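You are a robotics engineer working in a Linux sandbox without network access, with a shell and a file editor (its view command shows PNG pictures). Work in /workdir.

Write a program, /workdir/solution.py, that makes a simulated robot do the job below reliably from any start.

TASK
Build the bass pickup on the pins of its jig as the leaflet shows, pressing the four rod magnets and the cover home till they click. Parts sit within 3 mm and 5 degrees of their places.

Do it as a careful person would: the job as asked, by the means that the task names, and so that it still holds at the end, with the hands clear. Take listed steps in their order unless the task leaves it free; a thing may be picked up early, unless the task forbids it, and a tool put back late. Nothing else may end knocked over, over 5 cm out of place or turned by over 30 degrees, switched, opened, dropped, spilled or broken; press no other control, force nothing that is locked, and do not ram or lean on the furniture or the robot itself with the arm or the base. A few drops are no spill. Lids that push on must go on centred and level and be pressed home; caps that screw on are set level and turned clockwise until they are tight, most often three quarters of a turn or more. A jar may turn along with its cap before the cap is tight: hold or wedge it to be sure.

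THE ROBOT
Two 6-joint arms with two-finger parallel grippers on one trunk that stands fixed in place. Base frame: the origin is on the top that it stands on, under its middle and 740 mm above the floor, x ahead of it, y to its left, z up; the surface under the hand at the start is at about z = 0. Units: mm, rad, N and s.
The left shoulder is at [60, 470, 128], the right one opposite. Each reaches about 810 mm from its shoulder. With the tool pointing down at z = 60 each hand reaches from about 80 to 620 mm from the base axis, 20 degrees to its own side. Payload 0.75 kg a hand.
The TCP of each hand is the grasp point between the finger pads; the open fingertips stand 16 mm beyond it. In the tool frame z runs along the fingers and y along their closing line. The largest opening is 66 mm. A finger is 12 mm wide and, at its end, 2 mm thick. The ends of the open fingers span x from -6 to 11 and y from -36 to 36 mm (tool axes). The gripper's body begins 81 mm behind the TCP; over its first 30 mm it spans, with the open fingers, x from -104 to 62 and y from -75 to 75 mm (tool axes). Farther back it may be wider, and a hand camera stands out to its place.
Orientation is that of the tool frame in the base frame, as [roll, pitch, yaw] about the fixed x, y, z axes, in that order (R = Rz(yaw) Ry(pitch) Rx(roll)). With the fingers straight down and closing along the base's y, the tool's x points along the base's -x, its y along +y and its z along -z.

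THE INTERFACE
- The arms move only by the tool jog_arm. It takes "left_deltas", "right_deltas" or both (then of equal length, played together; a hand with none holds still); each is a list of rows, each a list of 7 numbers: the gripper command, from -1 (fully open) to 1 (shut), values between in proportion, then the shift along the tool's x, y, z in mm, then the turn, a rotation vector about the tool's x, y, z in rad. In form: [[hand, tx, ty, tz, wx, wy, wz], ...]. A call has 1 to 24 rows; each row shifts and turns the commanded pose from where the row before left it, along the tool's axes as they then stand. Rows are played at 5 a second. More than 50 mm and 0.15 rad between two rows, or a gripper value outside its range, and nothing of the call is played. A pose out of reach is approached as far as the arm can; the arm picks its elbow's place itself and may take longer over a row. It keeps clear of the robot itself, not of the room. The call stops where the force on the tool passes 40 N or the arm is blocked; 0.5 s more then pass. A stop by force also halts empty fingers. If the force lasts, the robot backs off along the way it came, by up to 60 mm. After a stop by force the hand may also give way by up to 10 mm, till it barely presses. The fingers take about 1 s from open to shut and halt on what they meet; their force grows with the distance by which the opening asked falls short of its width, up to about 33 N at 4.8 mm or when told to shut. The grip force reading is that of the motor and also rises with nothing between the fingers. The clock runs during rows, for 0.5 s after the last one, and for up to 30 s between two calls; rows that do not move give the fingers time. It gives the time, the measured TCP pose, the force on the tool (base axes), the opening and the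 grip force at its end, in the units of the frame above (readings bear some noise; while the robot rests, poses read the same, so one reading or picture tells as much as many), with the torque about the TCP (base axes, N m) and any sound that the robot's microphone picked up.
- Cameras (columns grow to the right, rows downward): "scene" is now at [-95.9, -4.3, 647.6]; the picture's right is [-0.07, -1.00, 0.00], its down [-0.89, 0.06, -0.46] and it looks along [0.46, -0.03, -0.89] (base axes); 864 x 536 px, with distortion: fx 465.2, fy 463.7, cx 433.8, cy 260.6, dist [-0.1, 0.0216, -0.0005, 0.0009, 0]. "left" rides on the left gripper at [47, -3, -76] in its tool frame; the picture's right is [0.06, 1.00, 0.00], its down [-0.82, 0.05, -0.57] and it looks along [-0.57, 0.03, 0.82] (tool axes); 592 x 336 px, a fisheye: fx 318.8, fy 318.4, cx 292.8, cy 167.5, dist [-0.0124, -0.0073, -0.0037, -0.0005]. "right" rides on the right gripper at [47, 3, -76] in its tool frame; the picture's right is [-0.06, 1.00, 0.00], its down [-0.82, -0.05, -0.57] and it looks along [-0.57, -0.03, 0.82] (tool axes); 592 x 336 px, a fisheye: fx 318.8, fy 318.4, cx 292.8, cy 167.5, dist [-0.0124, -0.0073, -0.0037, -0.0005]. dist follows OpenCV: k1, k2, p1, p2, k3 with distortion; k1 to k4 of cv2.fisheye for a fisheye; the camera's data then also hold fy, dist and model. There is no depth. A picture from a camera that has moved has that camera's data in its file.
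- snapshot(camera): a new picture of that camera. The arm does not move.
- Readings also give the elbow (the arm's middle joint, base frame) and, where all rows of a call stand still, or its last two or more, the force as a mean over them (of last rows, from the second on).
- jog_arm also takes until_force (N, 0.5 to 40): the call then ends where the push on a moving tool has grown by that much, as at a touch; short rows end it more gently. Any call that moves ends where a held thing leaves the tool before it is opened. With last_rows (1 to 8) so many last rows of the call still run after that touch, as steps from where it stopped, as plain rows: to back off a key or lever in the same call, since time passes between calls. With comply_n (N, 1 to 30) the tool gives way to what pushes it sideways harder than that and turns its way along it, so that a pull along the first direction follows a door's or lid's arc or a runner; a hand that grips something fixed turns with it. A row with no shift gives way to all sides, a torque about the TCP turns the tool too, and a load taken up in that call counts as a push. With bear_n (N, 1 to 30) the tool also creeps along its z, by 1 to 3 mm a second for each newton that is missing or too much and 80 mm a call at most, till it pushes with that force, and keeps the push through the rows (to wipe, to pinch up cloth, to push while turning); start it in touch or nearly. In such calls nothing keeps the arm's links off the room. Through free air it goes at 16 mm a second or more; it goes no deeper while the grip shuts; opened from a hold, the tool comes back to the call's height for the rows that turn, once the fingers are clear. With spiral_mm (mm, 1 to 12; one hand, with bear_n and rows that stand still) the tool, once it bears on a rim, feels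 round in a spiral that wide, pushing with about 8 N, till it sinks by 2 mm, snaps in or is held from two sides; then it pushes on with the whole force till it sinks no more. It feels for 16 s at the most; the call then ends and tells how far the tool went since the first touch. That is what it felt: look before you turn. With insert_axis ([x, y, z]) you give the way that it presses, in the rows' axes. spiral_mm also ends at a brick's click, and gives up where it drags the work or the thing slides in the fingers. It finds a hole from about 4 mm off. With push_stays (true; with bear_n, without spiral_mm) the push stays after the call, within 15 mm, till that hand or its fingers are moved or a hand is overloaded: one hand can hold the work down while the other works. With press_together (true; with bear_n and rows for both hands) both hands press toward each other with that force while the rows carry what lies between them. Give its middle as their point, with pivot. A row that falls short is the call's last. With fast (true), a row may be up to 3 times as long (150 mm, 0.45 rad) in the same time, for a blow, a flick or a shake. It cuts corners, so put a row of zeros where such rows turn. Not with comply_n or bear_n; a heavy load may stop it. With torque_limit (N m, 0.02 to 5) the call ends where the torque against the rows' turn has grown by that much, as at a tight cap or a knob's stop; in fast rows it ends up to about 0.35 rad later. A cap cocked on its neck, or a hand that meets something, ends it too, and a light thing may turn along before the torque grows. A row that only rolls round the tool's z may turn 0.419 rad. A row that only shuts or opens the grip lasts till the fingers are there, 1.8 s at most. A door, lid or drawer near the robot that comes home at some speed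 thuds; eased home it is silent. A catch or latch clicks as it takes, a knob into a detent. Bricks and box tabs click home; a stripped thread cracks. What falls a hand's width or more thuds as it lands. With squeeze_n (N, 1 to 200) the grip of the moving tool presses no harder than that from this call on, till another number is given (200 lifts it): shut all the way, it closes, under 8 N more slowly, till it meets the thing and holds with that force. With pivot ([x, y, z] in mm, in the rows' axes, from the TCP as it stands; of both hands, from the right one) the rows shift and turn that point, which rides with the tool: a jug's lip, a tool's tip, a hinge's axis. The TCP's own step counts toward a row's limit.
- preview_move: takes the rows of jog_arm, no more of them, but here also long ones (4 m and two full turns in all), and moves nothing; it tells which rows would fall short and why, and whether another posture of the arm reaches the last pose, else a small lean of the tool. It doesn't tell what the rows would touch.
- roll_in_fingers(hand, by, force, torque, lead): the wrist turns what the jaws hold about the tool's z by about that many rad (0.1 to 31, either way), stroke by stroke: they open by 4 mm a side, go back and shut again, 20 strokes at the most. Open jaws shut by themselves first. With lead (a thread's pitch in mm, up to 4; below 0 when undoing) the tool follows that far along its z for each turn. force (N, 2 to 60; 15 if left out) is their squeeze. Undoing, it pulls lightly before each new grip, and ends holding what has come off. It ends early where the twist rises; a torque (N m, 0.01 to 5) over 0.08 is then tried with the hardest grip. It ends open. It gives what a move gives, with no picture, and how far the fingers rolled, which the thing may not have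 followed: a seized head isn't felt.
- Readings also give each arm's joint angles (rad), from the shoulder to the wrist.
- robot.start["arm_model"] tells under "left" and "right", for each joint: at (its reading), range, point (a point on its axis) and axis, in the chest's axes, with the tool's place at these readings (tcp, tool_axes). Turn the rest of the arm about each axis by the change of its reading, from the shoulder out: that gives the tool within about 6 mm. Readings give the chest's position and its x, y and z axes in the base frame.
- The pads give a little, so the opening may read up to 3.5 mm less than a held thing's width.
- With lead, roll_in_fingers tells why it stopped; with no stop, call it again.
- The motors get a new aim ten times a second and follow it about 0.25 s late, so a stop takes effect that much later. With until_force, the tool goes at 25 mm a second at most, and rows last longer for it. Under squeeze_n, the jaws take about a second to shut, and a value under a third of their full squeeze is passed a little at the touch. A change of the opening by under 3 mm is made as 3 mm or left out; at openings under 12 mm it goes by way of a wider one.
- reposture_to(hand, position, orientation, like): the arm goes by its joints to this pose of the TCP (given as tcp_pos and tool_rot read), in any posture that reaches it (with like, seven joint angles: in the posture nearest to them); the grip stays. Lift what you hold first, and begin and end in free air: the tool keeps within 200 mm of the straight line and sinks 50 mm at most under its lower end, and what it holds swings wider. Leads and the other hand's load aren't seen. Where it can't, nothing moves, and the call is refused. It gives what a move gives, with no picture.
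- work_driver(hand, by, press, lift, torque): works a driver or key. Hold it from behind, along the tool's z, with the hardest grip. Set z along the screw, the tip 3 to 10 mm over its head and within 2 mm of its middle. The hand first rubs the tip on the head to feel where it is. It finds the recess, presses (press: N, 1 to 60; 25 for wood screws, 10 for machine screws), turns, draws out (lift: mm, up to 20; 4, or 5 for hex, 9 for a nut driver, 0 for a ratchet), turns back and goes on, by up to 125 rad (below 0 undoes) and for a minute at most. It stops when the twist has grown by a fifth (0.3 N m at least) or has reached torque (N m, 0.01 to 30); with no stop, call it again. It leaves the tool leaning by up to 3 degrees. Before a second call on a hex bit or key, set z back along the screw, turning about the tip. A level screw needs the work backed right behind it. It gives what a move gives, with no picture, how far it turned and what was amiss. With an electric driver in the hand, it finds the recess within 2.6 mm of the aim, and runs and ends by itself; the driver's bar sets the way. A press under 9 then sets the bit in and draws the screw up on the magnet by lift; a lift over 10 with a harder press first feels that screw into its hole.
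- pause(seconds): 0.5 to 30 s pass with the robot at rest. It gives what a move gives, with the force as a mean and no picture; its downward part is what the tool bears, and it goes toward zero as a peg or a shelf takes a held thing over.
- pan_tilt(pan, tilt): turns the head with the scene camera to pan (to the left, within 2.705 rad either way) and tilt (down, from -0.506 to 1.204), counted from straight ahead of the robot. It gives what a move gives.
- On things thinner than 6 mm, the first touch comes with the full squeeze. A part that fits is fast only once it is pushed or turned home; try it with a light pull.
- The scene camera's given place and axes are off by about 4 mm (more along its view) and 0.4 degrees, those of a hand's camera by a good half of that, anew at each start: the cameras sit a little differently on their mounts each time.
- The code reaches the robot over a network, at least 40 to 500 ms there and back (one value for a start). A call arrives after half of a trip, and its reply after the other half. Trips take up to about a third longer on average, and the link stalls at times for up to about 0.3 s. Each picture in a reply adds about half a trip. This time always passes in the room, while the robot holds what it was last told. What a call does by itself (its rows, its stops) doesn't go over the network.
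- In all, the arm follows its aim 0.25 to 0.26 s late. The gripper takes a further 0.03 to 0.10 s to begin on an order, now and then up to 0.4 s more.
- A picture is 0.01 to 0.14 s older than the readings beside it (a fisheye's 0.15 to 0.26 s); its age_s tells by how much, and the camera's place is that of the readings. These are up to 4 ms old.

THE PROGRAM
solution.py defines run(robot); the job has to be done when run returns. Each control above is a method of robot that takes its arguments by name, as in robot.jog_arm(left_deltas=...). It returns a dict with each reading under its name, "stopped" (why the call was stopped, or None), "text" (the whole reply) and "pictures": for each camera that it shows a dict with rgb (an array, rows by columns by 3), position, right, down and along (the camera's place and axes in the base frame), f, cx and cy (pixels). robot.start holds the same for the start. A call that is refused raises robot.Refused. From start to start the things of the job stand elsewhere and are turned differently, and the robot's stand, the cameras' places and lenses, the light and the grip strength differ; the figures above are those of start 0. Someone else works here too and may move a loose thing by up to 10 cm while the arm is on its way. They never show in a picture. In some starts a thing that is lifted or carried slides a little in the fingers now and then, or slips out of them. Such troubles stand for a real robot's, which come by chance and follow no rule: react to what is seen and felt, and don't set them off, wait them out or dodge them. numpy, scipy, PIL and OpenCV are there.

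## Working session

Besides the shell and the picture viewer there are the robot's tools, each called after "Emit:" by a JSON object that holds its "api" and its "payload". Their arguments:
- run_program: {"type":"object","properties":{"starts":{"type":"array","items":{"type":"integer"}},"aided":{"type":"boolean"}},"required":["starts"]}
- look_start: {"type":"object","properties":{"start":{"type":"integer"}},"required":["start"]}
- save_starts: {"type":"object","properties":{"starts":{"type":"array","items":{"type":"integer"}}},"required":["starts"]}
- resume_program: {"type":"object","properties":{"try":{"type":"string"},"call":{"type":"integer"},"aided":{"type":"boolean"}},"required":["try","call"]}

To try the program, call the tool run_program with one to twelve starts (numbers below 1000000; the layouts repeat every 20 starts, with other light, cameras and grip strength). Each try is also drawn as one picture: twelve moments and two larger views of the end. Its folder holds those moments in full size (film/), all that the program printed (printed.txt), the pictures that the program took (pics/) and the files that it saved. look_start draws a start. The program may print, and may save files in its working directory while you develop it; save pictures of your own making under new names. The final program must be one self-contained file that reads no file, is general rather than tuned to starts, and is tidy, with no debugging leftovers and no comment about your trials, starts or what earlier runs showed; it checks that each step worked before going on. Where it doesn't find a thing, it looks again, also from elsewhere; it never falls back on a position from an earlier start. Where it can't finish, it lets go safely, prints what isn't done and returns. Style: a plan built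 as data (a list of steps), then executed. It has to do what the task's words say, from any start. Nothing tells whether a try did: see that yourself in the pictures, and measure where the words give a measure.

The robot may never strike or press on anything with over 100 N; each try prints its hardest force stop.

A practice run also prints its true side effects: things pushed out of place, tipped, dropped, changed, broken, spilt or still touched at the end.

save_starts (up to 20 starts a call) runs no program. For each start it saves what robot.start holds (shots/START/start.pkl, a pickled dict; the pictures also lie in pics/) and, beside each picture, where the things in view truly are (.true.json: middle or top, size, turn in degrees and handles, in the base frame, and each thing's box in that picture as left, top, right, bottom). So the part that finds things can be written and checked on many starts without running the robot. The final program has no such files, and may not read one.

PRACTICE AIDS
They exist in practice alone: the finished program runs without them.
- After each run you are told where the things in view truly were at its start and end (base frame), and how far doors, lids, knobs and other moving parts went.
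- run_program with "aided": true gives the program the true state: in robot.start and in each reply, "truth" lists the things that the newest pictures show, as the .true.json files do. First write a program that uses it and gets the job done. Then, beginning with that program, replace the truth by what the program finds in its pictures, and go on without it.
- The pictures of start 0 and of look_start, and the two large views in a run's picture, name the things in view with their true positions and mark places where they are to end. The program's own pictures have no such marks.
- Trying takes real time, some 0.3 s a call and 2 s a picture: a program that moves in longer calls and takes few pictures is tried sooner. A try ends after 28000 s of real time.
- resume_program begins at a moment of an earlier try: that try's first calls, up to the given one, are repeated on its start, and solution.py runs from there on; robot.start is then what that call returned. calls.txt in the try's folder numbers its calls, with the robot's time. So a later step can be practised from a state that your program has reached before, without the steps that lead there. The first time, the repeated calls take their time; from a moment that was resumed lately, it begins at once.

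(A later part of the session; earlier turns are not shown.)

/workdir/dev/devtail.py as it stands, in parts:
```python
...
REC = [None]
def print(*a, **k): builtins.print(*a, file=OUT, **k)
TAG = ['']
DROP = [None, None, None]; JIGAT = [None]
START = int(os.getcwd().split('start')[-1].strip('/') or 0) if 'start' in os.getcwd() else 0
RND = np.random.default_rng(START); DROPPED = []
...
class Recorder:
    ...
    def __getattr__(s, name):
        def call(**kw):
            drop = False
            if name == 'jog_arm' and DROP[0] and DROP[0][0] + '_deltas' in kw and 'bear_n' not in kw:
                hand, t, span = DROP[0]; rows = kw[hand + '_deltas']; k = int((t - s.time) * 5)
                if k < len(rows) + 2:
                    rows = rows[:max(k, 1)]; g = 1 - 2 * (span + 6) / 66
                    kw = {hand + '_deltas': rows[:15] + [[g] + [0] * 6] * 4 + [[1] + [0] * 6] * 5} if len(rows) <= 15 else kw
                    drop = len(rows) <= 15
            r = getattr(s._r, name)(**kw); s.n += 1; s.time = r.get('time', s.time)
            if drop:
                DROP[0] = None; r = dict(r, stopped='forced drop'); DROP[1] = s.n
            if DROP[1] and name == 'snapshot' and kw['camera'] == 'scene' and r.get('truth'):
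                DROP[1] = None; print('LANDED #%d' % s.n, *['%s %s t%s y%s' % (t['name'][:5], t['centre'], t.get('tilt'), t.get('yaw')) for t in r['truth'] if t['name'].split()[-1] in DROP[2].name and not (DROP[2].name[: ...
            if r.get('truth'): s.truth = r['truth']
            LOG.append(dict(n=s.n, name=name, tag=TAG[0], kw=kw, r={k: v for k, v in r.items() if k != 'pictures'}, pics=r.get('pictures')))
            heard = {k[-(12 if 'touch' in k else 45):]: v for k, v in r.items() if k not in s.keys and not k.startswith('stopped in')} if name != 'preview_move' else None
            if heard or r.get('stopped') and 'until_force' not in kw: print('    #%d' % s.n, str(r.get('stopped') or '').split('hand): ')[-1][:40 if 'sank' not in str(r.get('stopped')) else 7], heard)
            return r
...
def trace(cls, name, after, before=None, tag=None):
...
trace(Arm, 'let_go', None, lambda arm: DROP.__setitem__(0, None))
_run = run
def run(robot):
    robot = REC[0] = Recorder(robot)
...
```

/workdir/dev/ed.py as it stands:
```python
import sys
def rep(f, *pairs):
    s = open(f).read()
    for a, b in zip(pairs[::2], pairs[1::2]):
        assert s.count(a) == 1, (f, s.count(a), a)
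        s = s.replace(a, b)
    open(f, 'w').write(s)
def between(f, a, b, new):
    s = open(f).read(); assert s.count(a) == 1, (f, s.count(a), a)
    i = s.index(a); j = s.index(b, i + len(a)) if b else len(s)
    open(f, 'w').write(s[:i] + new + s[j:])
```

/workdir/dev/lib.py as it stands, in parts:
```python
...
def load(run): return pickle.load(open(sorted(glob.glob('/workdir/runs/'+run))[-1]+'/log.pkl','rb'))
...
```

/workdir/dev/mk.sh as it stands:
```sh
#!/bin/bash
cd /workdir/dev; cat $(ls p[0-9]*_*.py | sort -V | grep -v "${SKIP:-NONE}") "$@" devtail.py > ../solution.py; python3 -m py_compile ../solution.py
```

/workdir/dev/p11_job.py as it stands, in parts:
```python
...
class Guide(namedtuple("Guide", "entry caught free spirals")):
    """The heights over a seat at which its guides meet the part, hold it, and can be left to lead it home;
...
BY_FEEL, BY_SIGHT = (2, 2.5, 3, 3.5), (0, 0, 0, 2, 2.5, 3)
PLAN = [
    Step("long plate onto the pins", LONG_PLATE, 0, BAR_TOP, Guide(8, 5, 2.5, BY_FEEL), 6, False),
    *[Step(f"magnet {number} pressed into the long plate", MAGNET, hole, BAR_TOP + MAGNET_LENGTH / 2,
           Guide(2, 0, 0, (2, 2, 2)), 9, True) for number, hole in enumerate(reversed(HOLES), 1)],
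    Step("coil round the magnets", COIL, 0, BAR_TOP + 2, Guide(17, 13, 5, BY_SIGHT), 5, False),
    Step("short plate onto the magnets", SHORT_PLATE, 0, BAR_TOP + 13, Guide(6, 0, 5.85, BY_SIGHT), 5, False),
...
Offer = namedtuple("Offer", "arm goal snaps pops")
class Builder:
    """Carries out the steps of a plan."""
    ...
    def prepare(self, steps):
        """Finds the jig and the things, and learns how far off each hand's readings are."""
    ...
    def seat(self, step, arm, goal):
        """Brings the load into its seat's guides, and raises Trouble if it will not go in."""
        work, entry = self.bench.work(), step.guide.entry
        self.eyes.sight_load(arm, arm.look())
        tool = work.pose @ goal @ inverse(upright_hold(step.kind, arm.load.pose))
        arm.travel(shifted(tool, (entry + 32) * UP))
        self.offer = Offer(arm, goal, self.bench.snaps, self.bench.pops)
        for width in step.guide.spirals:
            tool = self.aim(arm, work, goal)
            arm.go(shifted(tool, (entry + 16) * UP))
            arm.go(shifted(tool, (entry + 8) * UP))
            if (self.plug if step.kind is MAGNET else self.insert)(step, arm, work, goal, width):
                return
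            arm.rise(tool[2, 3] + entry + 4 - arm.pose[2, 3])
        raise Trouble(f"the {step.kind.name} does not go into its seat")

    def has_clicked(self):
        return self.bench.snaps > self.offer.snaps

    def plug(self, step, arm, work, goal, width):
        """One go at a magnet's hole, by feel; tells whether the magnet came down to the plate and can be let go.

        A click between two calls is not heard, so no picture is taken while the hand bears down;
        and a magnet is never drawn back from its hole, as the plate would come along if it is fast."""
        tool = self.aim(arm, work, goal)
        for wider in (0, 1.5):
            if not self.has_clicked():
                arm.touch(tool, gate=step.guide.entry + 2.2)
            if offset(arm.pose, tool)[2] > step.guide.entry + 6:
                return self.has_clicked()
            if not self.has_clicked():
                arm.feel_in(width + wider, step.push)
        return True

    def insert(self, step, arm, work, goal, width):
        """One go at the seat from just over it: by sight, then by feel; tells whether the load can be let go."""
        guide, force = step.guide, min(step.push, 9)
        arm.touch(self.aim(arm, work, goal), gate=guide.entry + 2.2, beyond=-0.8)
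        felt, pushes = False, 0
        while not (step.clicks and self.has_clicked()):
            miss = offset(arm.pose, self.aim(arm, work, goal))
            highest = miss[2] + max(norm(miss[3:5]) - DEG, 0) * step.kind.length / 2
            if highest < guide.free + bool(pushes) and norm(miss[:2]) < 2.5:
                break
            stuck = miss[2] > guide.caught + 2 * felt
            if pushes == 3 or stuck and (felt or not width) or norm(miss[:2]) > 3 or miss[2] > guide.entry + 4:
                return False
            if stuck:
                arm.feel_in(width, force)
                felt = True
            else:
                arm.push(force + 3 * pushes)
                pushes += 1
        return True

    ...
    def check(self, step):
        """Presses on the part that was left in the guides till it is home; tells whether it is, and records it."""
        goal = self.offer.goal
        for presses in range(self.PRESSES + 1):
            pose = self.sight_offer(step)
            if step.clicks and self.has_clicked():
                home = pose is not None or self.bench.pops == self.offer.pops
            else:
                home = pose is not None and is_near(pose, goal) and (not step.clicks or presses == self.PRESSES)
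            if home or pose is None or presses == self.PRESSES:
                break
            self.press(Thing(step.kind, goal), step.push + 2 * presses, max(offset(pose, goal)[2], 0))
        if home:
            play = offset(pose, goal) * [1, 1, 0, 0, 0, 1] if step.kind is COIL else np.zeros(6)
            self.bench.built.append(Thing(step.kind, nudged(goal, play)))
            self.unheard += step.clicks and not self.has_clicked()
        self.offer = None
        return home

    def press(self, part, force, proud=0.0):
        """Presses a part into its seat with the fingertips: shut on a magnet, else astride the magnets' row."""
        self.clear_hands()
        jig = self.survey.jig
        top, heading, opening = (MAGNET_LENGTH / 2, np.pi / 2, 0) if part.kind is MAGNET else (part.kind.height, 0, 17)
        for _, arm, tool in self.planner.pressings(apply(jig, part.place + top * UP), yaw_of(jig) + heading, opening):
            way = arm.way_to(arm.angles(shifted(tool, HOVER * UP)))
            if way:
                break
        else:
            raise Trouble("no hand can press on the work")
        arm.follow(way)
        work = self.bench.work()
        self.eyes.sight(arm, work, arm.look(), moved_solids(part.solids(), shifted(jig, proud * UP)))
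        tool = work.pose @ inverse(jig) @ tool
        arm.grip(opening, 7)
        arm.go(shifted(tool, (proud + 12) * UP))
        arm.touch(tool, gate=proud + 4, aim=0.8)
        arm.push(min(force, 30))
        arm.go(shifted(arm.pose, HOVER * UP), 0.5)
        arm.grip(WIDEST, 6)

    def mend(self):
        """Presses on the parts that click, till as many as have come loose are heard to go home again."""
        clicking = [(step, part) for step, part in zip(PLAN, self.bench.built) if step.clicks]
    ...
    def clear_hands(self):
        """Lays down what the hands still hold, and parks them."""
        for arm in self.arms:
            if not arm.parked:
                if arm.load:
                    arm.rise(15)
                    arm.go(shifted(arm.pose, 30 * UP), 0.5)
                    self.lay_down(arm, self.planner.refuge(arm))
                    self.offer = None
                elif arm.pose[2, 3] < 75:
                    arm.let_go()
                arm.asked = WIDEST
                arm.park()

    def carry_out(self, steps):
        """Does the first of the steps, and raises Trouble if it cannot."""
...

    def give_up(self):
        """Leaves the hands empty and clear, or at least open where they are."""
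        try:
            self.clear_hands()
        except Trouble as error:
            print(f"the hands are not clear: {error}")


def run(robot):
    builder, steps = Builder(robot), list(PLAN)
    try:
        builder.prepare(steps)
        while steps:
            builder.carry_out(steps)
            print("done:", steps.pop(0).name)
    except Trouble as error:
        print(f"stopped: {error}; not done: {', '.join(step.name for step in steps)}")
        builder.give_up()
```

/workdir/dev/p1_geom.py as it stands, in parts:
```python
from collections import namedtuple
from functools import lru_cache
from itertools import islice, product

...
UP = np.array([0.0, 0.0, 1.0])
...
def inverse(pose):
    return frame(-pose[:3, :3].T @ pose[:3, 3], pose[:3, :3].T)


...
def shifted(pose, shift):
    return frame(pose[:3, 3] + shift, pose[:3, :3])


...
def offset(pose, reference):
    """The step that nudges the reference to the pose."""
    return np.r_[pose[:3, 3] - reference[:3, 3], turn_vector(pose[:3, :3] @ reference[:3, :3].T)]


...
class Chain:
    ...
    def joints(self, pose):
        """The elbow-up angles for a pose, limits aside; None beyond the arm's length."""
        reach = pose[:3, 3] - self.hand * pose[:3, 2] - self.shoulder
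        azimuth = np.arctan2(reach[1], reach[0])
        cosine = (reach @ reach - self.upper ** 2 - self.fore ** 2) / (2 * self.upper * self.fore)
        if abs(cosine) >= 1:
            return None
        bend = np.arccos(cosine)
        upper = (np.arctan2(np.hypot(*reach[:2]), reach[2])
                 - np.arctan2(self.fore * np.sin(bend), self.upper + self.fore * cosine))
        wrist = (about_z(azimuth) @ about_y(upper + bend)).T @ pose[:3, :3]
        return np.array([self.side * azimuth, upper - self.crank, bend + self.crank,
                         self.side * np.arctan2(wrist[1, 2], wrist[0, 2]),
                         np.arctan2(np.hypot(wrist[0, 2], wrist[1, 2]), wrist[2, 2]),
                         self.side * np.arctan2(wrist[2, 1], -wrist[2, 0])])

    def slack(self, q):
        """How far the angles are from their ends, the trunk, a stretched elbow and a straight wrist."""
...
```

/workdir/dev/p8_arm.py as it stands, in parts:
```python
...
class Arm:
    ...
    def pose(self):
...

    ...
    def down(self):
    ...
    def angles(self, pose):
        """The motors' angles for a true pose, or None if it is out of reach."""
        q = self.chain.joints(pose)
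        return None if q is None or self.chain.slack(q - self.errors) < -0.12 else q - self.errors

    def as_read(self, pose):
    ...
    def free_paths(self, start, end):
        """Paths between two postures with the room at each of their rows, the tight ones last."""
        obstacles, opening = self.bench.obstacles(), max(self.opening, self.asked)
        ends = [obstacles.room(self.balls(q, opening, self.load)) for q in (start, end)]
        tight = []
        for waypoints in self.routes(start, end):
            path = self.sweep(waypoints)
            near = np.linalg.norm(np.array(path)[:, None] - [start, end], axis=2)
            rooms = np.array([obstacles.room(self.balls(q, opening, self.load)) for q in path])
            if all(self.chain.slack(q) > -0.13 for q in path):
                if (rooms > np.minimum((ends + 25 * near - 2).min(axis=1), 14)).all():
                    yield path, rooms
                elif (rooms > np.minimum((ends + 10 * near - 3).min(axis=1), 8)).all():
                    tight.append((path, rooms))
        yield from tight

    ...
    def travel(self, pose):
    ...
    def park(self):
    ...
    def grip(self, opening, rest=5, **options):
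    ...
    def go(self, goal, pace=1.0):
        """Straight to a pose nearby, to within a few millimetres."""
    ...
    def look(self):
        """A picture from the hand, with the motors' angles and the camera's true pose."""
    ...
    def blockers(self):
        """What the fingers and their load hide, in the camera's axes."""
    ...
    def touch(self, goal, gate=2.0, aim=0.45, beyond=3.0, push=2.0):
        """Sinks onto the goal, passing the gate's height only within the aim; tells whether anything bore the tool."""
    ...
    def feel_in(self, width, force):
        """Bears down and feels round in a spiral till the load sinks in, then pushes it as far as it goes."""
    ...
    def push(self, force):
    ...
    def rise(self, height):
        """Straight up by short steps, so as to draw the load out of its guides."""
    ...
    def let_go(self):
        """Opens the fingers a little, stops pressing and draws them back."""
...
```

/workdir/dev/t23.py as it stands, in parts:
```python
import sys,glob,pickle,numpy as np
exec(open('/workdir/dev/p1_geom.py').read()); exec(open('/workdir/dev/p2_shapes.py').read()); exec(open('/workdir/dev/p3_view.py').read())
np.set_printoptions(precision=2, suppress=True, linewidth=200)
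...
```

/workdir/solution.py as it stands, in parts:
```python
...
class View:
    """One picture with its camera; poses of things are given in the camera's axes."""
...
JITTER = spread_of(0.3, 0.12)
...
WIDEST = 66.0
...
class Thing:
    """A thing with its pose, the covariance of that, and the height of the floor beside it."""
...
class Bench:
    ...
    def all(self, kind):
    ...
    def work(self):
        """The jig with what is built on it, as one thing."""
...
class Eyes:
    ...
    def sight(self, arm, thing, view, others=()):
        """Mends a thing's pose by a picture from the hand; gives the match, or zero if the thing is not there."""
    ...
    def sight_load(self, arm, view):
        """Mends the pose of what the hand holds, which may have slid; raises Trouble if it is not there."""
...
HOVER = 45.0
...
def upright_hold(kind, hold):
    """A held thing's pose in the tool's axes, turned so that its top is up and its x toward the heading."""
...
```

```bash
cd /workdir/dev; grep -v "^  t \(True\|False\) [0-3] .*\]$" /workdir/runs/039_start3008/out.txt | awk '/SEAT coil/{c++} c>=1' | head -70 | cut -c1-150 | sed 's/  */ /g'; python3 t60.py 039_start3008 1640 1642 | cut -c1-400
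```

```text
#538 SEAT coil right h330 l0 r0.0 a0 g14 e0 cost 0.3 at [ 397. -376. 0.]
 s #540 coil m0.75 [-0.8 -2.8 0. -0.6]
 s #542 coil m0.66 [-0.2 -0.1 -0. -0. ]
 t True 5 [-0.1 -0.1 0.8 0.4 0.3 0.4]
 s #548 coil m0.51 [-0.2 0.1 0.2 -0.1]
 g 24.0 [ 3.7 -0. 17.8]
 a #555 [ 2.6 -0.8 46.5 -0.3 -0.4 -0.2] m0.69 slid [-0.1 0.3 -0. 0.1] jig m0.97 [0.3 0. 0.1]
 a #558 [ 0.1 0.8 25.1 0.1 0.2 0.2] m0.71 slid [-0.1 0.1 0.1 0.1] jig m0.70 [-0. 0.2 0.2]
 t True 21 [ 1.3 -0.6 9.7 0. 0.4 -0.1] F[0.9 2.1 8.3]
 a #580 [ 1.3 -0.9 9.8 0.1 0.5 -0.2] m0.73 slid [-0.1 -0. -0.2 0.1] jig m0.90 [-0.1 0.3 0.3]
 p 5 F[-2.6 -4.9 -0.8]
 a #583 [ 0.8 -0.7 9.7 0.2 0.6 -0.3] m0.71 slid [-0.1 -0. -0.2 0. ] jig m0.92 [-0. 0.5 0.4]
 p 8 F[-1.4 -3.1 -0.1]
 l #586 m0.65 slid [-0.9 0. -2.4 -1.3]
 a #586 [ 1. -0.6 7.6 0.2 -0.7 -0.6] m0.65 slid [-0.9 0. -2.4 -1.3] jig m0.90 [-0.2 0.4 0.1]
 p 11 F[-3.5 -4.7 -0.5]
 a #589 [ 1.5 -0.9 7.4 -0. -1.2 -0.7] m0.69 slid [ 0. 0. 0. -0.1] jig m0.89 [-0.3 0.4 0. ]
 a #606 [ 1.9 -0.1 23.4 0.7 -0.8 -0.5] m0.69 slid [-0.7 0. 1.1 -1.1] jig m0.94 [-0.1 0.4 0.1]
 a #609 [-1.6 0.1 22.4 -0. 0.1 -0.1] m0.64 slid [ 0. -0. 0. -0.] jig m0.95 [0.1 0.5 0.2]
 t True 19 [ 0.5 -0.7 7.4 -0.3 -0.2 -0.1] F[2.4 4.1 5.4]
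 a #629 [ 0.5 -0.8 7.5 -0.3 -0.3 0. ] m0.72 slid [ 0. 0. -0. -0.1] jig m0.91 [-0.1 0.5 0. ]
 p 5 F[-1.4 -3.5 1.8]
 a #632 [ 1. -0.6 7.3 -0.5 -0.4 0. ] m0.71 slid [-0. -0.1 -0.1 -0.1] jig m0.91 [0. 0.5 0. ]
 p 8 F[-2. -3.6 -0.8]
 a #635 [ 1.7 -0.8 6.7 -0.5 -1. 0. ] m0.73 slid [-0. 0. -0.2 -0.3] jig m0.89 [0. 0.6 0.1]
 p 11 F[0.8 2. 1.4]
 a #638 [ 1.8 -1. 6.4 -0.8 -1.5 -0.1] m0.72 slid [ 0. -0. -0.1 -0.3] jig m0.88 [-0. 0.6 0.2]
 a #648 [ 1.6 -1. 20.7 -0.4 -0.6 -0.2] m0.70 slid [ 0. 0. -0. -0.3] jig m0.87 [-0.1 0.6 0.1]
 a #651 [ 1.1 -0.4 28.3 -0. -0.7 -0. ] m0.70 slid [ 0.1 -0. 0. -0.2] jig m0.94 [-0. 0.5 0.1]
 t True 18 [ 1.3 -0.6 6.1 0.1 -0.1 -0.1] F[ 6. 10.9 8.2]
 a #670 [ 1.5 -0.7 6.4 0.1 -0.7 -0. ] m0.67 slid [-0.1 -0. -0.3 -0.6] jig m0.87 [-0.1 0.5 0.1]
 p 5 F[-2.1 -4.4 -1.1]
 a #673 [-1. 0.4 5.5 0.2 -4.7 -0.1] m0.73 slid [ 0.2 0.1 1.2 -4.4] jig m0.67 [0.1 0.5 0.1]
 p 8 F[-2.8 -4.6 -1.3]
 a #676 [-1.8 0.5 5.4 0. -5. -0.2] m0.73 slid [ 0. 0. 0. -0.] jig m0.65 [-0.2 0.5 0.1]
 a #688 [-1.5 0.4 21.7 0.4 -4.3 -0.3] m0.66 slid [ 0. 0. 0.1 -0.1] jig m0.96 [-0.3 0.5 -0. ]
 a #691 [ 0.1 -0.1 26.5 -0. -0. 0.1] m0.65 slid [ 0. -0. 0. -0.] jig m0.94 [-0. 0.5 0.1]
 t True 14 [ 0.8 -0.4 8.3 0.1 0.1 0.1] F[2.1 4.4 6.3]
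 a #706 [ 0.8 -0.5 8.4 0.1 0. 0.1] m0.70 slid [ 0. -0. -0. -0.1] jig m0.81 [-0.1 0.5 0.1]
 p 5 F[-4.6 -7.4 -1.4]
 a #709 [-0.5 -0.3 7.1 0.3 -4.6 0.1] m0.70 slid [ 0.5 0. -0.1 -4.7] jig m0.83 [-0.3 0.6 0.2]
 p 8 F[-2.8 -6.4 -0.9]
 a #712 [-0.3 -0.5 5.5 0.3 -5. 0.2] m0.71 slid [-0. 0. -0.1 -0.2] jig m0.67 [-0.1 0.8 0.3]
 p 11 F[-2.5 -4.9 -0.8]
 a #715 [-0.3 -0.7 5.5 0.1 -5.8 0. ] m0.73 slid [-0. -0. -0.1 -0.3] jig m0.68 [-0. 0.9 0.4]
 a #727 [-0.5 -0.4 23.5 0.5 -5.2 -0. ] m0.70 slid [-0.2 0. -0.1 -0.5] jig m0.92 [-0.1 0.8 0.2]
 a #730 [-0.4 0.1 25.2 0.3 -0. -0. ] m0.68 slid [-0.1 0. 0. -0.2] jig m0.97 [-0.1 0.6 0.1]
 t True 15 [ 0.9 -0.3 9.3 -0.2 -0.5 -0. ] F[ 5.3 10.5 5.4]
 a #746 [ 0.8 -0.3 9.1 -0.3 -0.6 0.1] m0.72 slid [ 0. -0. 0.1 -0.2] jig m0.90 [-0.2 0.7 0.1]
 p 5 F[2.8 5.6 2.5]
 a #749 [ 0.5 -0.3 6.6 -0.5 -5.4 0.2] m0.74 slid [-0.1 -0. -0.6 -4.8] jig m0.72 [-0.1 0.6 0.2]
 p 8 F[-2.7 -8.9 -1.3]
 a #752 [ 0.5 -0.3 5.8 -0.7 -5.9 0. ] m0.73 slid [-0.2 0. -0.2 -0.3] jig m0.65 [-0.2 0.5 0. ]
 p 11 F[ -5.8 -12.3 -2.6]
 a #755 [ 0.6 -0.6 7. -0.9 -6.3 -0.2] m0.70 slid [ 0. 0. 0.1 -0.1] jig m0.73 [-0. 0.4 0. ]
 a #765 [ -0.3 -0.7 20.8 -0.6 -10.6 0. ] m0.70 slid [ 0.3 -0. 0.6 -4.7] jig m0.92 [-0.1 0.4 0.2]
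coil round the magnets: the right hand cannot reach its goal
#790 SEAT coil right h271 l0 r0.0 a0 g14 e0 cost 0.3 at [ 440. -239. -0.]
 s #792 coil m0.82 [ 0.5 -3.5 -0.6 -0.3]
 s #794 coil m0.71 [-0.1 -0.1 -0.3 -0. ]
 t True 4 [ 0.1 -0.4 -0.4 0.5 -0.5 0.4]
 s #799 coil m0.58 [-0. -0.5 0.1 0. ]
 g 24.0 [ 3. -0. 18.7]
 a #807 [-0.6 -0.3 49.4 -0.1 0.8 0.2] m0.73 slid [0.3 0.2 0.3 0.9] jig m0.99 [ 0.2 -0. -0.1]
 a #810 [ 0.4 0.6 24.3 0.1 0.3 -0.1] m0.74 slid [0.1 0. 0.1 0.4] jig m0.94 [-0.2 0.5 0. ]
 t True 18 [ 1. -0.7 9. 0.2 0.4 -0.2] F[3. 4.9 8. ]
 a #829 [ 1.1 -0.6 9. 0.3 -0.1 -0.2] m0.75 slid [-0.2 0.1 -0.2 -0.5] jig m0.90 [-0.1 0.5 0.2]
 p 5 F[-2.1 -3.6 0. ]
 a #832 [ 0.8 -0.5 9.1 0.4 -0.1 -0.4] m0.70 slid [-0.2 -0. -0.1 -0.1] jig m0.92 [-0.1 0.5 0.2]
 p 8 F[-1.5 -2.8 -0.1]
1640 jog_ long  320 -20 31 30 32 | coppe 322 -20 60 50 70 | rod m 321 -29 40 30 49 | rod m 321 18 37 30 44 | rod m 321 -48 40 30 49 | rod m 321 -10 40 30 49
1641 snap long  320 -20 31 30 32 | coppe 322 -20 60 50 71 | rod m 321 -29 40 30 49 | rod m 321 18 37 30 44 | rod m 321 -48 40 30 49 | rod m 321 -10 40 30 49
1642 jog_ long  320 -20 31 30 32 | coppe 320 -20 70 64 77 | rod m 321 -29 40 30 49 | rod m 321 18 37 30 44 | rod m 321 -48 40 30 49 | rod m 321 -10 40 30 49
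```

```bash
cd /workdir/dev; cat > e40.py <<'E'
from ed import *
rep('p1_geom.py', '''        """The elbow-up angles for a pose, limits aside; None beyond the arm's length."""''',
 '''        """The elbow-up angles for a pose, limits aside; beyond the arm's length, those of the stretched arm."""''',
 '''        if abs(cosine) >= 1:
            return None
        bend = np.arccos(cosine)
''', '''        bend = np.arccos(np.clip(cosine, -0.999, 0.999))
''')
rep('p8_arm.py', '''        q = self.chain.joints(pose)
        return None if q is None or self.chain.slack(q - self.errors) < -0.12 else q - self.errors
''', '''        q = self.chain.joints(pose)
        return q - self.errors if min(self.chain.slack(q), self.chain.slack(q - self.errors)) > -0.12 else None
''', '''all(self.chain.slack(q) > -0.13 for q in path):''', '''min(map(self.chain.slack, path)) >= min(self.chain.slack(start), -0.13):''')
rep('p11_job.py', '''Guide(2, 0, 0, (2, 2, 2)), 9, True)''', '''Guide(2, 0, 0, BY_FEEL), 9, True)''',
'''        self.eyes.sight_load(arm, arm.look())
        tool = work.pose @ goal @ inverse(upright_hold(step.kind, arm.load.pose))
        arm.travel(shifted(tool, (entry + 32) * UP))
        self.offer = Offer(arm, goal, self.bench.snaps, self.bench.pops)
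''', '''        self.eyes.sight_load(arm, arm.look())
        tool = work.pose @ goal @ inverse(upright_hold(step.kind, arm.load.pose))
        self.offer = Offer(arm, goal, self.bench.snaps, self.bench.pops)
        arm.travel(shifted(tool, (entry + 32) * UP))
''',
'''            self.press(Thing(step.kind, goal), step.push + 2 * presses, max(offset(pose, goal)[2], 0))
''', '''            if not self.press(Thing(step.kind, goal), step.push + 2 * presses, max(offset(pose, goal)[2], 0)):
                break
''',
'''        """Presses a part into its seat with the fingertips: shut on a magnet, else astride the magnets' row."""
''', '''        """Presses on a part in its seat and tells whether it was felt there.

        The fingertips are shut for a magnet, and astride the magnets' row for the other parts."""
''',
'''        arm.push(min(force, 30))
        arm.go(shifted(arm.pose, HOVER * UP), 0.5)
        arm.grip(WIDEST, 6)
''', '''        arm.push(min(force, 30))
        felt = offset(arm.pose, tool)[2] > -5
        arm.go(shifted(arm.pose, HOVER * UP), 0.5)
        arm.grip(WIDEST, 6)
        return felt
''',
'''                    arm.rise(15)
                    arm.go(shifted(arm.pose, 30 * UP), 0.5)
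''', '''                    with suppress(Trouble):
                        arm.rise(15)
                        arm.go(shifted(arm.pose, 30 * UP), 0.5)
''')
between('p11_job.py', '    def plug(', '    def insert(', '''    def plug(self, step, arm, work, goal, width):
        """One go at a magnet's hole, by feel; tells whether the magnet is fast in it.

        A click between two calls is not heard, so no picture is taken while the hand bears down."""
        tool = self.aim(arm, work, goal)
        arm.touch(tool, gate=step.guide.entry + 2.2)
        if offset(arm.pose, tool)[2] < step.guide.entry + 6 and not self.has_clicked():
            arm.feel_in(width, step.push)
            if not self.has_clicked() and self.lifts_plate(arm, work):
                self.bench.snaps += 1
                arm.push(step.push)
        return self.has_clicked()

    def lifts_plate(self, arm, work):
        """Lifts the magnet a little, and tells whether the long plate comes along."""
        before, plate = arm.look(), self.bench.built[0]
        self.eyes.sight(arm, work, before)
        arm.rise(3)
        after = arm.look()
        poses = [inverse(view.pose) @ work.pose @ plate.pose for view in (before, after)]
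        lifted, left = (after.refine(plate.shape, pose, pose, JITTER, arm.blockers(), (2, 1.5)) for pose in poses)
        return lifted.match > left.match + 0.05

''')
between('p11_job.py', '    def give_up(', None, '''    def give_up(self):
        """Leaves the hands empty and clear; what cannot be carried to the mat is set down where it is."""
        with suppress(Trouble):
            self.clear_hands()
        for arm in self.arms:
            try:
                if arm.load:
                    arm.push(3)
                    arm.let_go()
                arm.park()
            except Trouble as error:
                print(f"the {arm.hand} hand is not clear: {error}")


def run(robot):
    builder, steps = Builder(robot), list(PLAN)
    try:
        builder.prepare(steps)
        while steps:
            builder.carry_out(steps)
            print("done:", steps.pop(0).name)
    except Exception as error:
        print(f"stopped: {error}; not done: {', '.join(step.name for step in steps)}")
        builder.give_up()
''')
rep('p1_geom.py', 'from collections import namedtuple\n', 'from collections import namedtuple\nfrom contextlib import suppress\n')
rep('devtail.py', '''            if r.get('truth'): s.truth''', '''            if DEAF[0] and 'snap' in str(r.get('heard')):
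                DEAF[0] = False; r = dict(r, heard='(deaf)')
                if 'spiral_mm' in kw: r['stopped'] = r['stopped']
            if r.get('truth'): s.truth''',
'''TAG = ['']
''', '''TAG = ['']; DEAF = [False]; MISS = [False]
''',
'''_run = run
''', '''_aim = Builder.aim; _plug = Builder.plug
def aim(s, arm, work, goal):
    tool = _aim(s, arm, work, goal)
    if MISS[0]:
        MISS[0] = False; a = RND.uniform(0, 7); tool = shifted(tool, 5.5 * np.array([np.cos(a), np.sin(a), 0]))
    return tool
PLUGGED = []
def plug(s, *a):
    if START // 1000 == 5 and len(s.bench.built) not in PLUGGED:
        PLUGGED.append(len(s.bench.built)); DEAF[0] = RND.random() < 0.5; MISS[0] = not DEAF[0]; print('FORCED', 'deaf' if DEAF[0] else 'miss')
    return _plug(s, *a)
Builder.aim = aim; Builder.plug = plug
_refine = View.refine; RM = []
def refine(s, *a):
    fit = _refine(s, *a); RM.append(fit.match); del RM[:-2]; return fit
View.refine = refine
trace(Builder, 'lifts_plate', lambda r, b, n, s, arm, work: 'LIFTS #%d %s %.2f %.2f rose %.1f %s' % (REC[0].n, r, *RM, arm.pose[2, 3] - b, [(t['centre'][2], t['tilt']) for t in REC[0].truth if 'long' in t['name']]), lambda s, arm, w: arm.pose[2, 3])
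_give_up = Builder.give_up
def give_up(s): print(traceback.format_exc()); _give_up(s)
Builder.give_up = give_up
_run = run
''')
E
PYTHONPATH=. python3 e40.py; grep -n "is None" p*.py; ./mk.sh; python3 -c "import ast;ast.parse(open('/workdir/solution.py').read())"
```

```text
p10_grasp.py:115:                if grasp.arm.angles(option.tool(thing)) is None or cost < 1:
p11_job.py:244:        if pose is None:
p11_job.py:247:                way = pose is None and arm.way_to(q)
p11_job.py:263:            if home or pose is None or presses == self.PRESSES:
p1_geom.py:157:        if q is None:
p3_view.py:39:        return cv2.remap(self.smooth if image is None else image, pixels.astype(np.float32), None,
p6_survey.py:56:        if pose is None:
p7_bench.py:62:        self.spread = spread_of([7, 7, 1.5], [1, 1, 10 if kind is MAGNET else 3]) if spread is None else spread
p8_arm.py:66:        if q is None:
p8_arm.py:152:        start = self.command if start is None else start
p9_eyes.py:78:            if needed is None or self.bench.all(needed):
```

Emit:
{"api": "run_program", "payload": {"starts": [5000,5003,5005,5009,5010,5014,5016,5019], "aided": true}}

```text
start 5000: the program ran to its end; ended at 905 s after 640 calls; force stops 0; side effects: none; picture: runs/040_start5000/film.png
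truly, at the start (base frame, mm): long bobbin plate middle [326.0, 187.0, 17.0], turned -94.0 degrees; copper coil middle [407.0, 69.0, 6.0], turned -7.0 degrees; short bobbin plate middle [406.0, 181.0, 17.0], turned -94.0 degrees; rod magnet middle [297.0, 49.0, 5.0], turned 12.0 degrees; rod magnet middle [460.0, -171.0, 5.0], turned -114.0 degrees; rod magnet middle [459.0, -259.0, 5.0], turned -48.0 degrees; rod magnet middle [516.0, -124.0, 5.0], turned -24.0 degrees; oval pickup cover middle [184.0, 5.0, 8.0], turned -115.0 degrees; ribbed parts board middle [366.0, 184.0, 8.0], turned -94.0 degrees; magnet rack middle [430.0, -279.0, 7.0], turned -51.0 degrees; leaflet middle [657.0, -37.0, 133.0], turned -95.0 degrees
truly, at the end (base frame, mm): long bobbin plate middle [370.0, -70.0, 31.0], turned 90.0 degrees; short bobbin plate middle [370.0, -70.0, 44.0], turned 90.0 degrees; rod magnet middle [370.0, -98.0, 40.0], turned -91.0 degrees; rod magnet middle [370.0, -60.0, 40.0], turned -44.0 degrees; rod magnet middle [370.0, -79.0, 40.0], turned -27.0 degrees; rod magnet middle [370.0, -41.0, 40.0], turned -91.0 degrees; oval pickup cover middle [370.0, -70.0, 40.0], turned -90.0 degrees; magnet rack middle [429.0, -279.0, 7.0], turned -51.0 degrees; ribbed parts board middle [366.0, 184.0, 8.0], turned -94.0 degrees; short tone bar middle [250.0, 810.0, 7.0], turned 0.0 degrees

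start 5003: the program ran to its end; ended at 1103 s after 764 calls; force stops 0; side effects: none; picture: runs/040_start5003/film.png
truly, at the start (base frame, mm): long bobbin plate middle [195.0, 182.0, 17.0], turned -59.0 degrees; copper coil middle [320.0, -325.0, 6.0], turned 59.0 degrees; short bobbin plate middle [263.0, 223.0, 17.0], turned -59.0 degrees; rod magnet middle [183.0, 49.0, 5.0], turned 47.0 degrees; rod magnet middle [327.0, -178.0, 5.0], turned 63.0 degrees; rod magnet middle [215.0, -422.0, 5.0], turned 156.0 degrees; rod magnet middle [47.0, -221.0, 5.0], turned -6.0 degrees; oval pickup cover middle [131.0, -163.0, 8.0], turned -10.0 degrees; leaflet middle [492.0, 14.0, 133.0], turned -95.0 degrees; ribbed parts board middle [229.0, 203.0, 8.0], turned -59.0 degrees; magnet rack middle [200.0, -290.0, 7.0], turned -90.0 degrees
truly, at the end (base frame, mm): long bobbin plate middle [270.0, -70.0, 31.0], turned 90.0 degrees; short bobbin plate middle [270.0, -70.0, 44.0], turned 90.0 degrees; rod magnet middle [270.0, -80.0, 40.0], turned -85.0 degrees; rod magnet middle [270.0, -61.0, 40.0], turned -59.0 degrees; rod magnet middle [270.0, -42.0, 40.0], turned -90.0 degrees; rod magnet middle [270.0, -99.0, 40.0], turned -121.0 degrees; oval pickup cover middle [270.0, -70.0, 40.0], turned 90.0 degrees; magnet rack middle [200.0, -290.0, 7.0], turned -90.0 degrees; ribbed parts board middle [229.0, 203.0, 8.0], turned -59.0 degrees

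start 5005: the program ran to its end; ended at 912 s after 632 calls; force stops 0; side effects: none; picture: runs/040_start5005/film.png
truly, at the start (base frame, mm): long bobbin plate middle [149.0, 248.0, 17.0], turned -109.0 degrees; copper coil middle [246.0, -130.0, 6.0], turned -86.0 degrees; short bobbin plate middle [224.0, 221.0, 17.0], turned -109.0 degrees; rod magnet middle [121.0, 44.0, 5.0], turned -122.0 degrees; rod magnet middle [291.0, -31.0, 5.0], turned -177.0 degrees; rod magnet middle [454.0, -242.0, 5.0], turned 112.0 degrees; rod magnet middle [155.0, -79.0, 5.0], turned 73.0 degrees; oval pickup cover middle [345.0, -268.0, 8.0], turned 86.0 degrees; leaflet middle [462.0, 128.0, 133.0], turned -77.0 degrees; magnet rack middle [150.0, -190.0, 7.0], turned -90.0 degrees; ribbed parts board middle [186.0, 234.0, 8.0], turned -109.0 degrees
truly, at the end (base frame, mm): long bobbin plate middle [220.0, 30.0, 31.0], turned 90.0 degrees; short bobbin plate middle [220.0, 30.0, 44.0], turned -91.0 degrees; rod magnet middle [220.0, 39.0, 40.0], turned -44.0 degrees; rod magnet middle [220.0, 20.0, 40.0], turned -42.0 degrees; rod magnet middle [220.0, 1.0, 40.0], turned -73.0 degrees; rod magnet middle [220.0, 58.0, 40.0], turned -104.0 degrees; oval pickup cover middle [220.0, 30.0, 40.0], turned 90.0 degrees; ribbed parts board middle [187.0, 234.0, 8.0], turned -109.0 degrees; magnet rack middle [150.0, -190.0, 7.0], turned -90.0 degrees; leaflet middle [462.0, 128.0, 133.0], turned -77.0 degrees

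start 5009: the program ran to its end; ended at 1504 s after 1085 calls; force stops 0; side effects: none; picture: runs/040_start5009/film.png
truly, at the start (base frame, mm): long bobbin plate middle [274.0, 154.0, 17.0], turned -105.0 degrees; copper coil middle [273.0, -164.0, 6.0], turned 142.0 degrees; short bobbin plate middle [352.0, 133.0, 17.0], turned -105.0 degrees; rod magnet middle [480.0, -53.0, 5.0], turned -84.0 degrees; rod magnet middle [259.0, -13.0, 5.0], turned -91.0 degrees; rod magnet middle [446.0, -94.0, 5.0], turned 138.0 degrees; rod magnet middle [181.0, -77.0, 5.0], turned -89.0 degrees; oval pickup cover middle [439.0, -235.0, 8.0], turned -122.0 degrees; ribbed parts board middle [313.0, 143.0, 8.0], turned -105.0 degrees; magnet rack middle [300.0, -290.0, 7.0], turned -90.0 degrees; leaflet middle [625.0, -143.0, 133.0], turned -89.0 degrees
truly, at the end (base frame, mm): long bobbin plate middle [370.0, -70.0, 31.0], turned 90.0 degrees; short bobbin plate middle [371.0, -69.0, 44.0], turned 90.0 degrees; rod magnet middle [370.0, -41.0, 40.0], turned -105.0 degrees; rod magnet middle [370.0, -79.0, 40.0], turned -60.0 degrees; rod magnet middle [370.0, -60.0, 40.0], turned -73.0 degrees; rod magnet middle [370.0, -98.0, 40.0], turned -19.0 degrees; oval pickup cover middle [370.0, -70.0, 40.0], turned 89.0 degrees; magnet rack middle [300.0, -290.0, 7.0], turned -90.0 degrees; ribbed parts board middle [313.0, 143.0, 8.0], turned -105.0 degrees

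start 5010: the program ran to its end; ended at 812 s after 570 calls; force stops 0; side effects: none; picture: runs/040_start5010/film.png
truly, at the start (base frame, mm): long bobbin plate middle [165.0, 255.0, 17.0], turned -53.0 degrees; copper coil middle [151.0, 64.0, 6.0], turned -46.0 degrees; short bobbin plate middle [229.0, 303.0, 17.0], turned -53.0 degrees; rod magnet middle [371.0, -154.0, 5.0], turned -16.0 degrees; rod magnet middle [104.0, -276.0, 5.0], turned -172.0 degrees; rod magnet middle [163.0, -84.0, 5.0], turned 40.0 degrees; rod magnet middle [277.0, -311.0, 5.0], turned 29.0 degrees; oval pickup cover middle [286.0, -128.0, 8.0], turned 91.0 degrees; magnet rack middle [200.0, -190.0, 7.0], turned -90.0 degrees; leaflet middle [529.0, 111.0, 133.0], turned -91.0 degrees; ribbed parts board middle [197.0, 279.0, 8.0], turned -53.0 degrees
truly, at the end (base frame, mm): long bobbin plate middle [270.0, 30.0, 31.0], turned -90.0 degrees; short bobbin plate middle [271.0, 30.0, 44.0], turned -90.0 degrees; rod magnet middle [270.0, 20.0, 40.0], turned -64.0 degrees; rod magnet middle [270.0, 1.0, 40.0], turned -43.0 degrees; rod magnet middle [270.0, 39.0, 40.0], turned 46.0 degrees; rod magnet middle [270.0, 58.0, 40.0], turned -15.0 degrees; oval pickup cover middle [270.0, 30.0, 40.0], turned 89.0 degrees; ribbed parts board middle [197.0, 279.0, 8.0], turned -53.0 degrees; magnet rack middle [200.0, -190.0, 7.0], turned -90.0 degrees

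start 5014: the program ran to its end; ended at 2157 s after 1466 calls; force stops 0; side effects: none; picture: runs/040_start5014/film.png
truly, at the start (base frame, mm): long bobbin plate middle [182.0, 223.0, 17.0], turned -98.0 degrees; copper coil middle [65.0, -196.0, 6.0], turned 112.0 degrees; short bobbin plate middle [262.0, 212.0, 17.0], turned -98.0 degrees; rod magnet middle [201.0, -357.0, 5.0], turned 115.0 degrees; rod magnet middle [381.0, -175.0, 5.0], turned -9.0 degrees; rod magnet middle [244.0, -127.0, 5.0], turned -151.0 degrees; rod magnet middle [177.0, -153.0, 5.0], turned -47.0 degrees; oval pickup cover middle [435.0, -226.0, 8.0], turned 81.0 degrees; ribbed parts board middle [222.0, 217.0, 8.0], turned -98.0 degrees; magnet rack middle [250.0, -240.0, 7.0], turned -90.0 degrees; leaflet middle [592.0, 63.0, 133.0], turned -90.0 degrees
truly, at the end (base frame, mm): long bobbin plate middle [320.0, -20.0, 31.0], turned -90.0 degrees; copper coil middle [321.0, -20.0, 38.0], turned 90.0 degrees; short bobbin plate middle [321.0, -19.0, 44.0], turned -89.0 degrees; rod magnet middle [320.0, -39.0, 37.0], turned 180.0 degrees; rod magnet middle [320.0, -10.0, 40.0], turned -58.0 degrees; rod magnet middle [320.0, 9.0, 40.0], turned -58.0 degrees; rod magnet middle [347.0, 3.0, 17.0], turned -179.0 degrees; oval pickup cover middle [320.0, -20.0, 40.0], turned -90.0 degrees; magnet rack middle [250.0, -240.0, 7.0], turned -90.0 degrees; ribbed parts board middle [222.0, 217.0, 8.0], turned -98.0 degrees

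start 5016: the program ran to its end; ended at 1061 s after 741 calls; force stops 0; side effects: none; picture: runs/040_start5016/film.png
truly, at the start (base frame, mm): long bobbin plate middle [283.0, 166.0, 17.0], turned -89.0 degrees; copper coil middle [434.0, -21.0, 6.0], turned 82.0 degrees; short bobbin plate middle [363.0, 168.0, 17.0], turned -89.0 degrees; rod magnet middle [206.0, 10.0, 5.0], turned -81.0 degrees; rod magnet middle [62.0, -282.0, 5.0], turned -157.0 degrees; rod magnet middle [157.0, -93.0, 5.0], turned -96.0 degrees; rod magnet middle [147.0, -42.0, 5.0], turned -3.0 degrees; oval pickup cover middle [442.0, -341.0, 8.0], turned 166.0 degrees; ribbed parts board middle [323.0, 167.0, 8.0], turned -89.0 degrees; magnet rack middle [250.0, -240.0, 7.0], turned -90.0 degrees; leaflet middle [606.0, 47.0, 133.0], turned -85.0 degrees
truly, at the end (base frame, mm): long bobbin plate middle [320.0, -20.0, 31.0], turned 90.0 degrees; copper coil middle [320.0, -20.0, 38.0], turned 90.0 degrees; short bobbin plate middle [320.0, -20.0, 44.0], turned -89.0 degrees; rod magnet middle [320.0, -10.0, 40.0], turned -59.0 degrees; rod magnet middle [320.0, -48.0, 40.0], turned -59.0 degrees; rod magnet middle [320.0, 9.0, 40.0], turned 152.0 degrees; rod magnet middle [320.0, -29.0, 40.0], turned -29.0 degrees; oval pickup cover middle [320.0, -20.0, 40.0], turned -91.0 degrees; magnet rack middle [250.0, -240.0, 7.0], turned -90.0 degrees; ribbed parts board middle [323.0, 167.0, 8.0], turned -89.0 degrees

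start 5019: the program ran to its end; ended at 1201 s after 878 calls; force stops 0; side effects: none; picture: runs/040_start5019/film.png
truly, at the start (base frame, mm): long bobbin plate middle [155.0, 150.0, 17.0], turned -113.0 degrees; copper coil middle [201.0, -137.0, 6.0], turned 30.0 degrees; short bobbin plate middle [229.0, 119.0, 17.0], turned -113.0 degrees; rod magnet middle [329.0, -257.0, 5.0], turned 50.0 degrees; rod magnet middle [188.0, -326.0, 5.0], turned -76.0 degrees; rod magnet middle [454.0, -224.0, 5.0], turned 148.0 degrees; rod magnet middle [399.0, -255.0, 5.0], turned -41.0 degrees; oval pickup cover middle [399.0, -151.0, 8.0], turned -103.0 degrees; ribbed parts board middle [192.0, 134.0, 8.0], turned -113.0 degrees; magnet rack middle [250.0, -290.0, 7.0], turned -90.0 degrees; leaflet middle [604.0, -115.0, 133.0], turned -94.0 degrees
truly, at the end (base frame, mm): long bobbin plate middle [320.0, -70.0, 31.0], turned -90.0 degrees; copper coil middle [321.0, -70.0, 38.0], turned 90.0 degrees; short bobbin plate middle [321.0, -70.0, 44.0], turned -90.0 degrees; rod magnet middle [332.0, -23.0, 42.0], turned -90.0 degrees; rod magnet middle [320.0, -79.0, 40.0], turned -28.0 degrees; rod magnet middle [320.0, -60.0, 40.0], turned -26.0 degrees; rod magnet middle [320.0, -98.0, 40.0], turned 177.0 degrees; oval pickup cover middle [320.0, -70.0, 40.0], turned -90.0 degrees; magnet rack middle [250.0, -290.0, 7.0], turned -90.0 degrees; short tone bar middle [200.0, 810.0, 7.0], turned 0.0 degrees; ribbed parts board middle [192.0, 134.0, 8.0], turned -113.0 degrees
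```

```bash
cd /workdir/dev; ./tr.sh 040 4 | grep -v "^FORCED" 
```

```text
== 5000 snaps 2 pops 0 done 8
LIFTS #143 True 0.42 0.34 rose 2.0 [(33.0, 1)]
LIFTS #200 True 0.54 0.23 rose 4.7 [(36.0, 1)]
LIFTS #304 False 0.39 0.38 rose 3.1 [(31.0, 0)]
LIFTS #428 True 0.39 0.20 rose 3.1 [(34.0, 1)]
== 5003 snaps 3 pops 1 done 8
LIFTS #145 True 0.38 0.20 rose 3.1 [(35.0, 2)]
LIFTS #202 True 0.64 0.13 rose 4.0 [(35.0, 2)]
LIFTS #261 False 0.14 0.52 rose 3.2 [(31.0, 0)]
LIFTS #376 False 0.36 0.36 rose -0.2 [(31.0, 0)]
LIFTS #404 False 0.05 0.08 rose 0.1 [(32.0, 1)]
a part was pressed again and again, but its click was not heard
 #399 the force on the tool changed by as much {'heard': 'pop'}
== 5005 snaps 4 pops 0 done 8
LIFTS #135 True 0.48 0.28 rose 3.8 [(36.0, 2)]
LIFTS #193 False 0.56 0.69 rose 0.2 [(31.0, 0)]
LIFTS #265 False 0.17 0.63 rose 2.3 [(31.0, 0)]
LIFTS #379 False 0.65 0.61 rose 2.4 [(31.0, 0)]
== 5009 snaps 3 pops 1 done 8
LIFTS #150 False 0.23 0.24 rose 0.1 [(31.0, 0)]
LIFTS #191 False 0.34 0.45 rose 0.4 [(31.0, 0)]
a part was pressed again and again, but its click was not heard
LIFTS #316 False 0.50 0.50 rose 0.5 [(31.0, 0)]
LIFTS #596 True 0.61 0.30 rose 2.1 [(33.0, 2)]
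LIFTS #701 False 0.40 0.40 rose -0.0 [(32.0, 1)]
LIFTS #736 False 0.40 0.39 rose 0.2 [(35.0, 4)]
LIFTS #772 True 0.46 0.40 rose 2.5 [(34.0, 1)]
 #186 the force on the tool changed by as much {'heard': 'pop'}
== 5010 snaps 3 pops 0 done 8
LIFTS #137 True 0.31 0.07 rose 2.6 [(34.0, 1)]
magnet 2: the magnet is not where it was
LIFTS #204 True 0.61 0.26 rose 2.6 [(34.0, 2)]
LIFTS #259 False 0.53 0.55 rose 2.4 [(31.0, 0)]
LIFTS #366 False 0.51 0.52 rose 2.4 [(31.0, 0)]
== 5014 snaps 5 pops 2 done 8
LIFTS #136 False 0.43 0.74 rose 1.9 [(31.0, 0)]
LIFTS #219 False 0.45 0.58 rose 0.0 [(31.0, 0)]
LIFTS #351 True 0.59 0.54 rose 1.3 [(31.0, 0)]
LIFTS #446 False 0.09 0.45 rose 0.3 [(31.0, 0)]
2 coil: the coil does not go into its seat
a part was pressed again and again, but its click was not heard
 #621 {'heard': 'pop'}
 #798 {'heard': 'pop'}
== 5016 snaps 4 pops 0 done 8
magnet 1: the magnet is not where it was
LIFTS #198 False 0.44 0.70 rose 3.4 [(31.0, 0)]
LIFTS #324 True 0.51 0.32 rose 2.4 [(34.0, 1)]
2 FORCED miss
LIFTS #513 False 0.17 0.27 rose 3.8 [(31.0, 0)]
== 5019 snaps 2 pops 0 done 8
LIFTS #128 True 0.74 0.44 rose 2.9 [(31.0, 0)]
magnet 2: the hand has less room at the magnet than it seemed
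LIFTS #206 False 0.28 0.24 rose 2.3 [(33.0, 2)]
LIFTS #246 True 0.40 0.11 rose 2.5 [(34.0, 1)]
LIFTS #342 False 0.43 0.47 rose 2.2 [(31.0, 0)]
LIFTS #448 False 0.39 0.35 rose 2.4 [(33.0, 2)]
LIFTS #472 False 0.32 0.32 rose -0.1 [(32.0, 1)]
LIFTS #510 True 0.30 0.17 rose 0.0 [(32.0, 2)]
2 cover pressed on: the cover does not go into its seat
 c False
```

```bash
cd /workdir/dev; cat > t67.py <<'E'
import sys, glob, re, numpy as np
Z = []; P = []
for d in sorted(sum((glob.glob('/workdir/runs/%s_*' % b) for b in sys.argv[1:]), [])):
    L = open(d + '/out.txt').read().split('\n'); on = False
    for i, l in enumerate(L):
        if re.match(r'#\d+ (SEAT|STAGE)', l): on = 'SEAT magnet' in l; g = False
        if on and l.startswith('  g '): g = True
        if on and g and l.startswith('  t ') and ' F[' in l:
            v = [float(x) for x in re.findall(r'-?\d+\.\d*', l.split(' F[')[0])]
            Z.append((v[2], 'snap' in L[i - 1] or 'snap' in L[i - 2], 'True' in l, np.hypot(*v[:2]))); on = False
Z = np.array(Z); print(len(Z), 'clicked in touch', Z[:, 1].mean(), 'borne', Z[:, 2].mean())
for name, s in (('clicked', Z[:, 1] > 0), ('not', Z[:, 1] == 0)): print(name, s.sum(), np.percentile(Z[s, 0], [0, 5, 25, 50, 75, 90, 95, 100]).round(1), np.percentile(Z[s, 3], [50, 90, 100]).round(1))
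E
python3 t67.py 034 037 038 039; cat t57.py | head -30
```

```text
185 clicked in touch 0.6702702702702703 borne 1.0
clicked 124 [-2.7 -1.6 -0.1  0.3  0.9  1.5  1.7  2.5] [0.6 1.1 1.6]
not 61 [-1.1 -0.5  0.5  1.8  2.8  3.5  4.4  5.7] [0.7 1.5 3.3]
import sys, glob, re, pickle, numpy as np
np.set_printoptions(precision=1, suppress=True, linewidth=200)
allz = []; touch = []
for d in sorted(sum([glob.glob('/workdir/runs/%s*' % a) for a in sys.argv[1:]], [])):
    try: L = open(d + '/out.txt').read().split('\n'); D = {e['n']: e for e in pickle.load(open(d + '/log.pkl', 'rb'))['log']}
    except: continue
    cur = None; seqs = []
    for i, l in enumerate(L):
        m = re.match(r'#\d+ (SEAT|STAGE) (.*?) (left|right) h\d+ l(-?\d+)', l)
        if m: cur = m.groups(); seqs.append([]); slid = []
        if l.startswith('  l #') and cur[1] == 'magnet': seqs[-1].append('L%s' % np.array(re.findall(r'-?\d+\.\d*', l)[1:], float)[[0, 2, 3]])
        if l.startswith('  a #') and cur[1] == 'magnet':
            n = int(l.split()[1][1:]); v = np.array(re.findall(r'-?\d+\.\d*', l)[:6], float)
            T = [t for t in D[n]['r'].get('truth', []) if t['name'] == 'rod magnet' and t['centre'][2] > 20]
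            if not T: continue
            t = max(T, key=lambda t: t['centre'][2]); z = (t['centre'][2] + sum(t['foot_top_z'])) / 3 - 39.5
            if z > 0.9: seqs[-1].append(round(float(z - v[2]), 1))
            if L[i - 1].startswith('  t True') and 'F[' in L[i - 1] and sum(isinstance(x, float) for x in seqs[-1]) == 3: touch.append((z, v[2]))
    for s in seqs:
        f = [x for x in s if isinstance(x, float)]
        if len(f) > 1: allz.append(f[1])
        if len(f) < len(s) or f and np.abs(f).max() > 1.7: print(d[-12:], *s[:8])
print(len(allz), np.percentile(allz, [0, 5, 25, 50, 75, 95, 100])); t = np.array(touch); print('touch true', np.percentile(t[:, 0], [0, 5, 25, 50, 75, 95, 100]), 'est', np.percentile(t[:, 1], [0, 5, 25, 50, 75, 95, 100]))
```

```bash
cd /workdir/dev; cat > e41.py <<'E'
from ed import *
between('p11_job.py', '    def plug(', '    def insert(', '''    def plug(self, step, arm, work, goal, width):
        """One go at a magnet's hole; tells whether the magnet clicked home.

        A click between two calls is not heard, so the last of the way is left to a single call."""
        tool, entry = self.aim(arm, work, goal), step.guide.entry
        arm.touch(tool, gate=entry + 2.2, beyond=-entry - 1)
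        if offset(arm.pose, tool)[2] < entry + 6 and not self.has_clicked():
            arm.feel_in(width, step.push)
        return self.has_clicked()

''')
between('devtail.py', "_refine = View.refine", "_give_up = ", "if START // 1000 in (5, 6): del PLAN[5:]\n")
rep('devtail.py', "DEAF[0] = RND.random() < 0.5; MISS[0] = not DEAF[0]; print('FORCED', 'deaf' if DEAF[0] else 'miss')", "MISS[0] = True; print('FORCED')")
E
PYTHONPATH=. python3 e41.py; ./mk.sh; python3 -c "import ast;ast.parse(open('/workdir/solution.py').read())"
```

```text
(no output)
```

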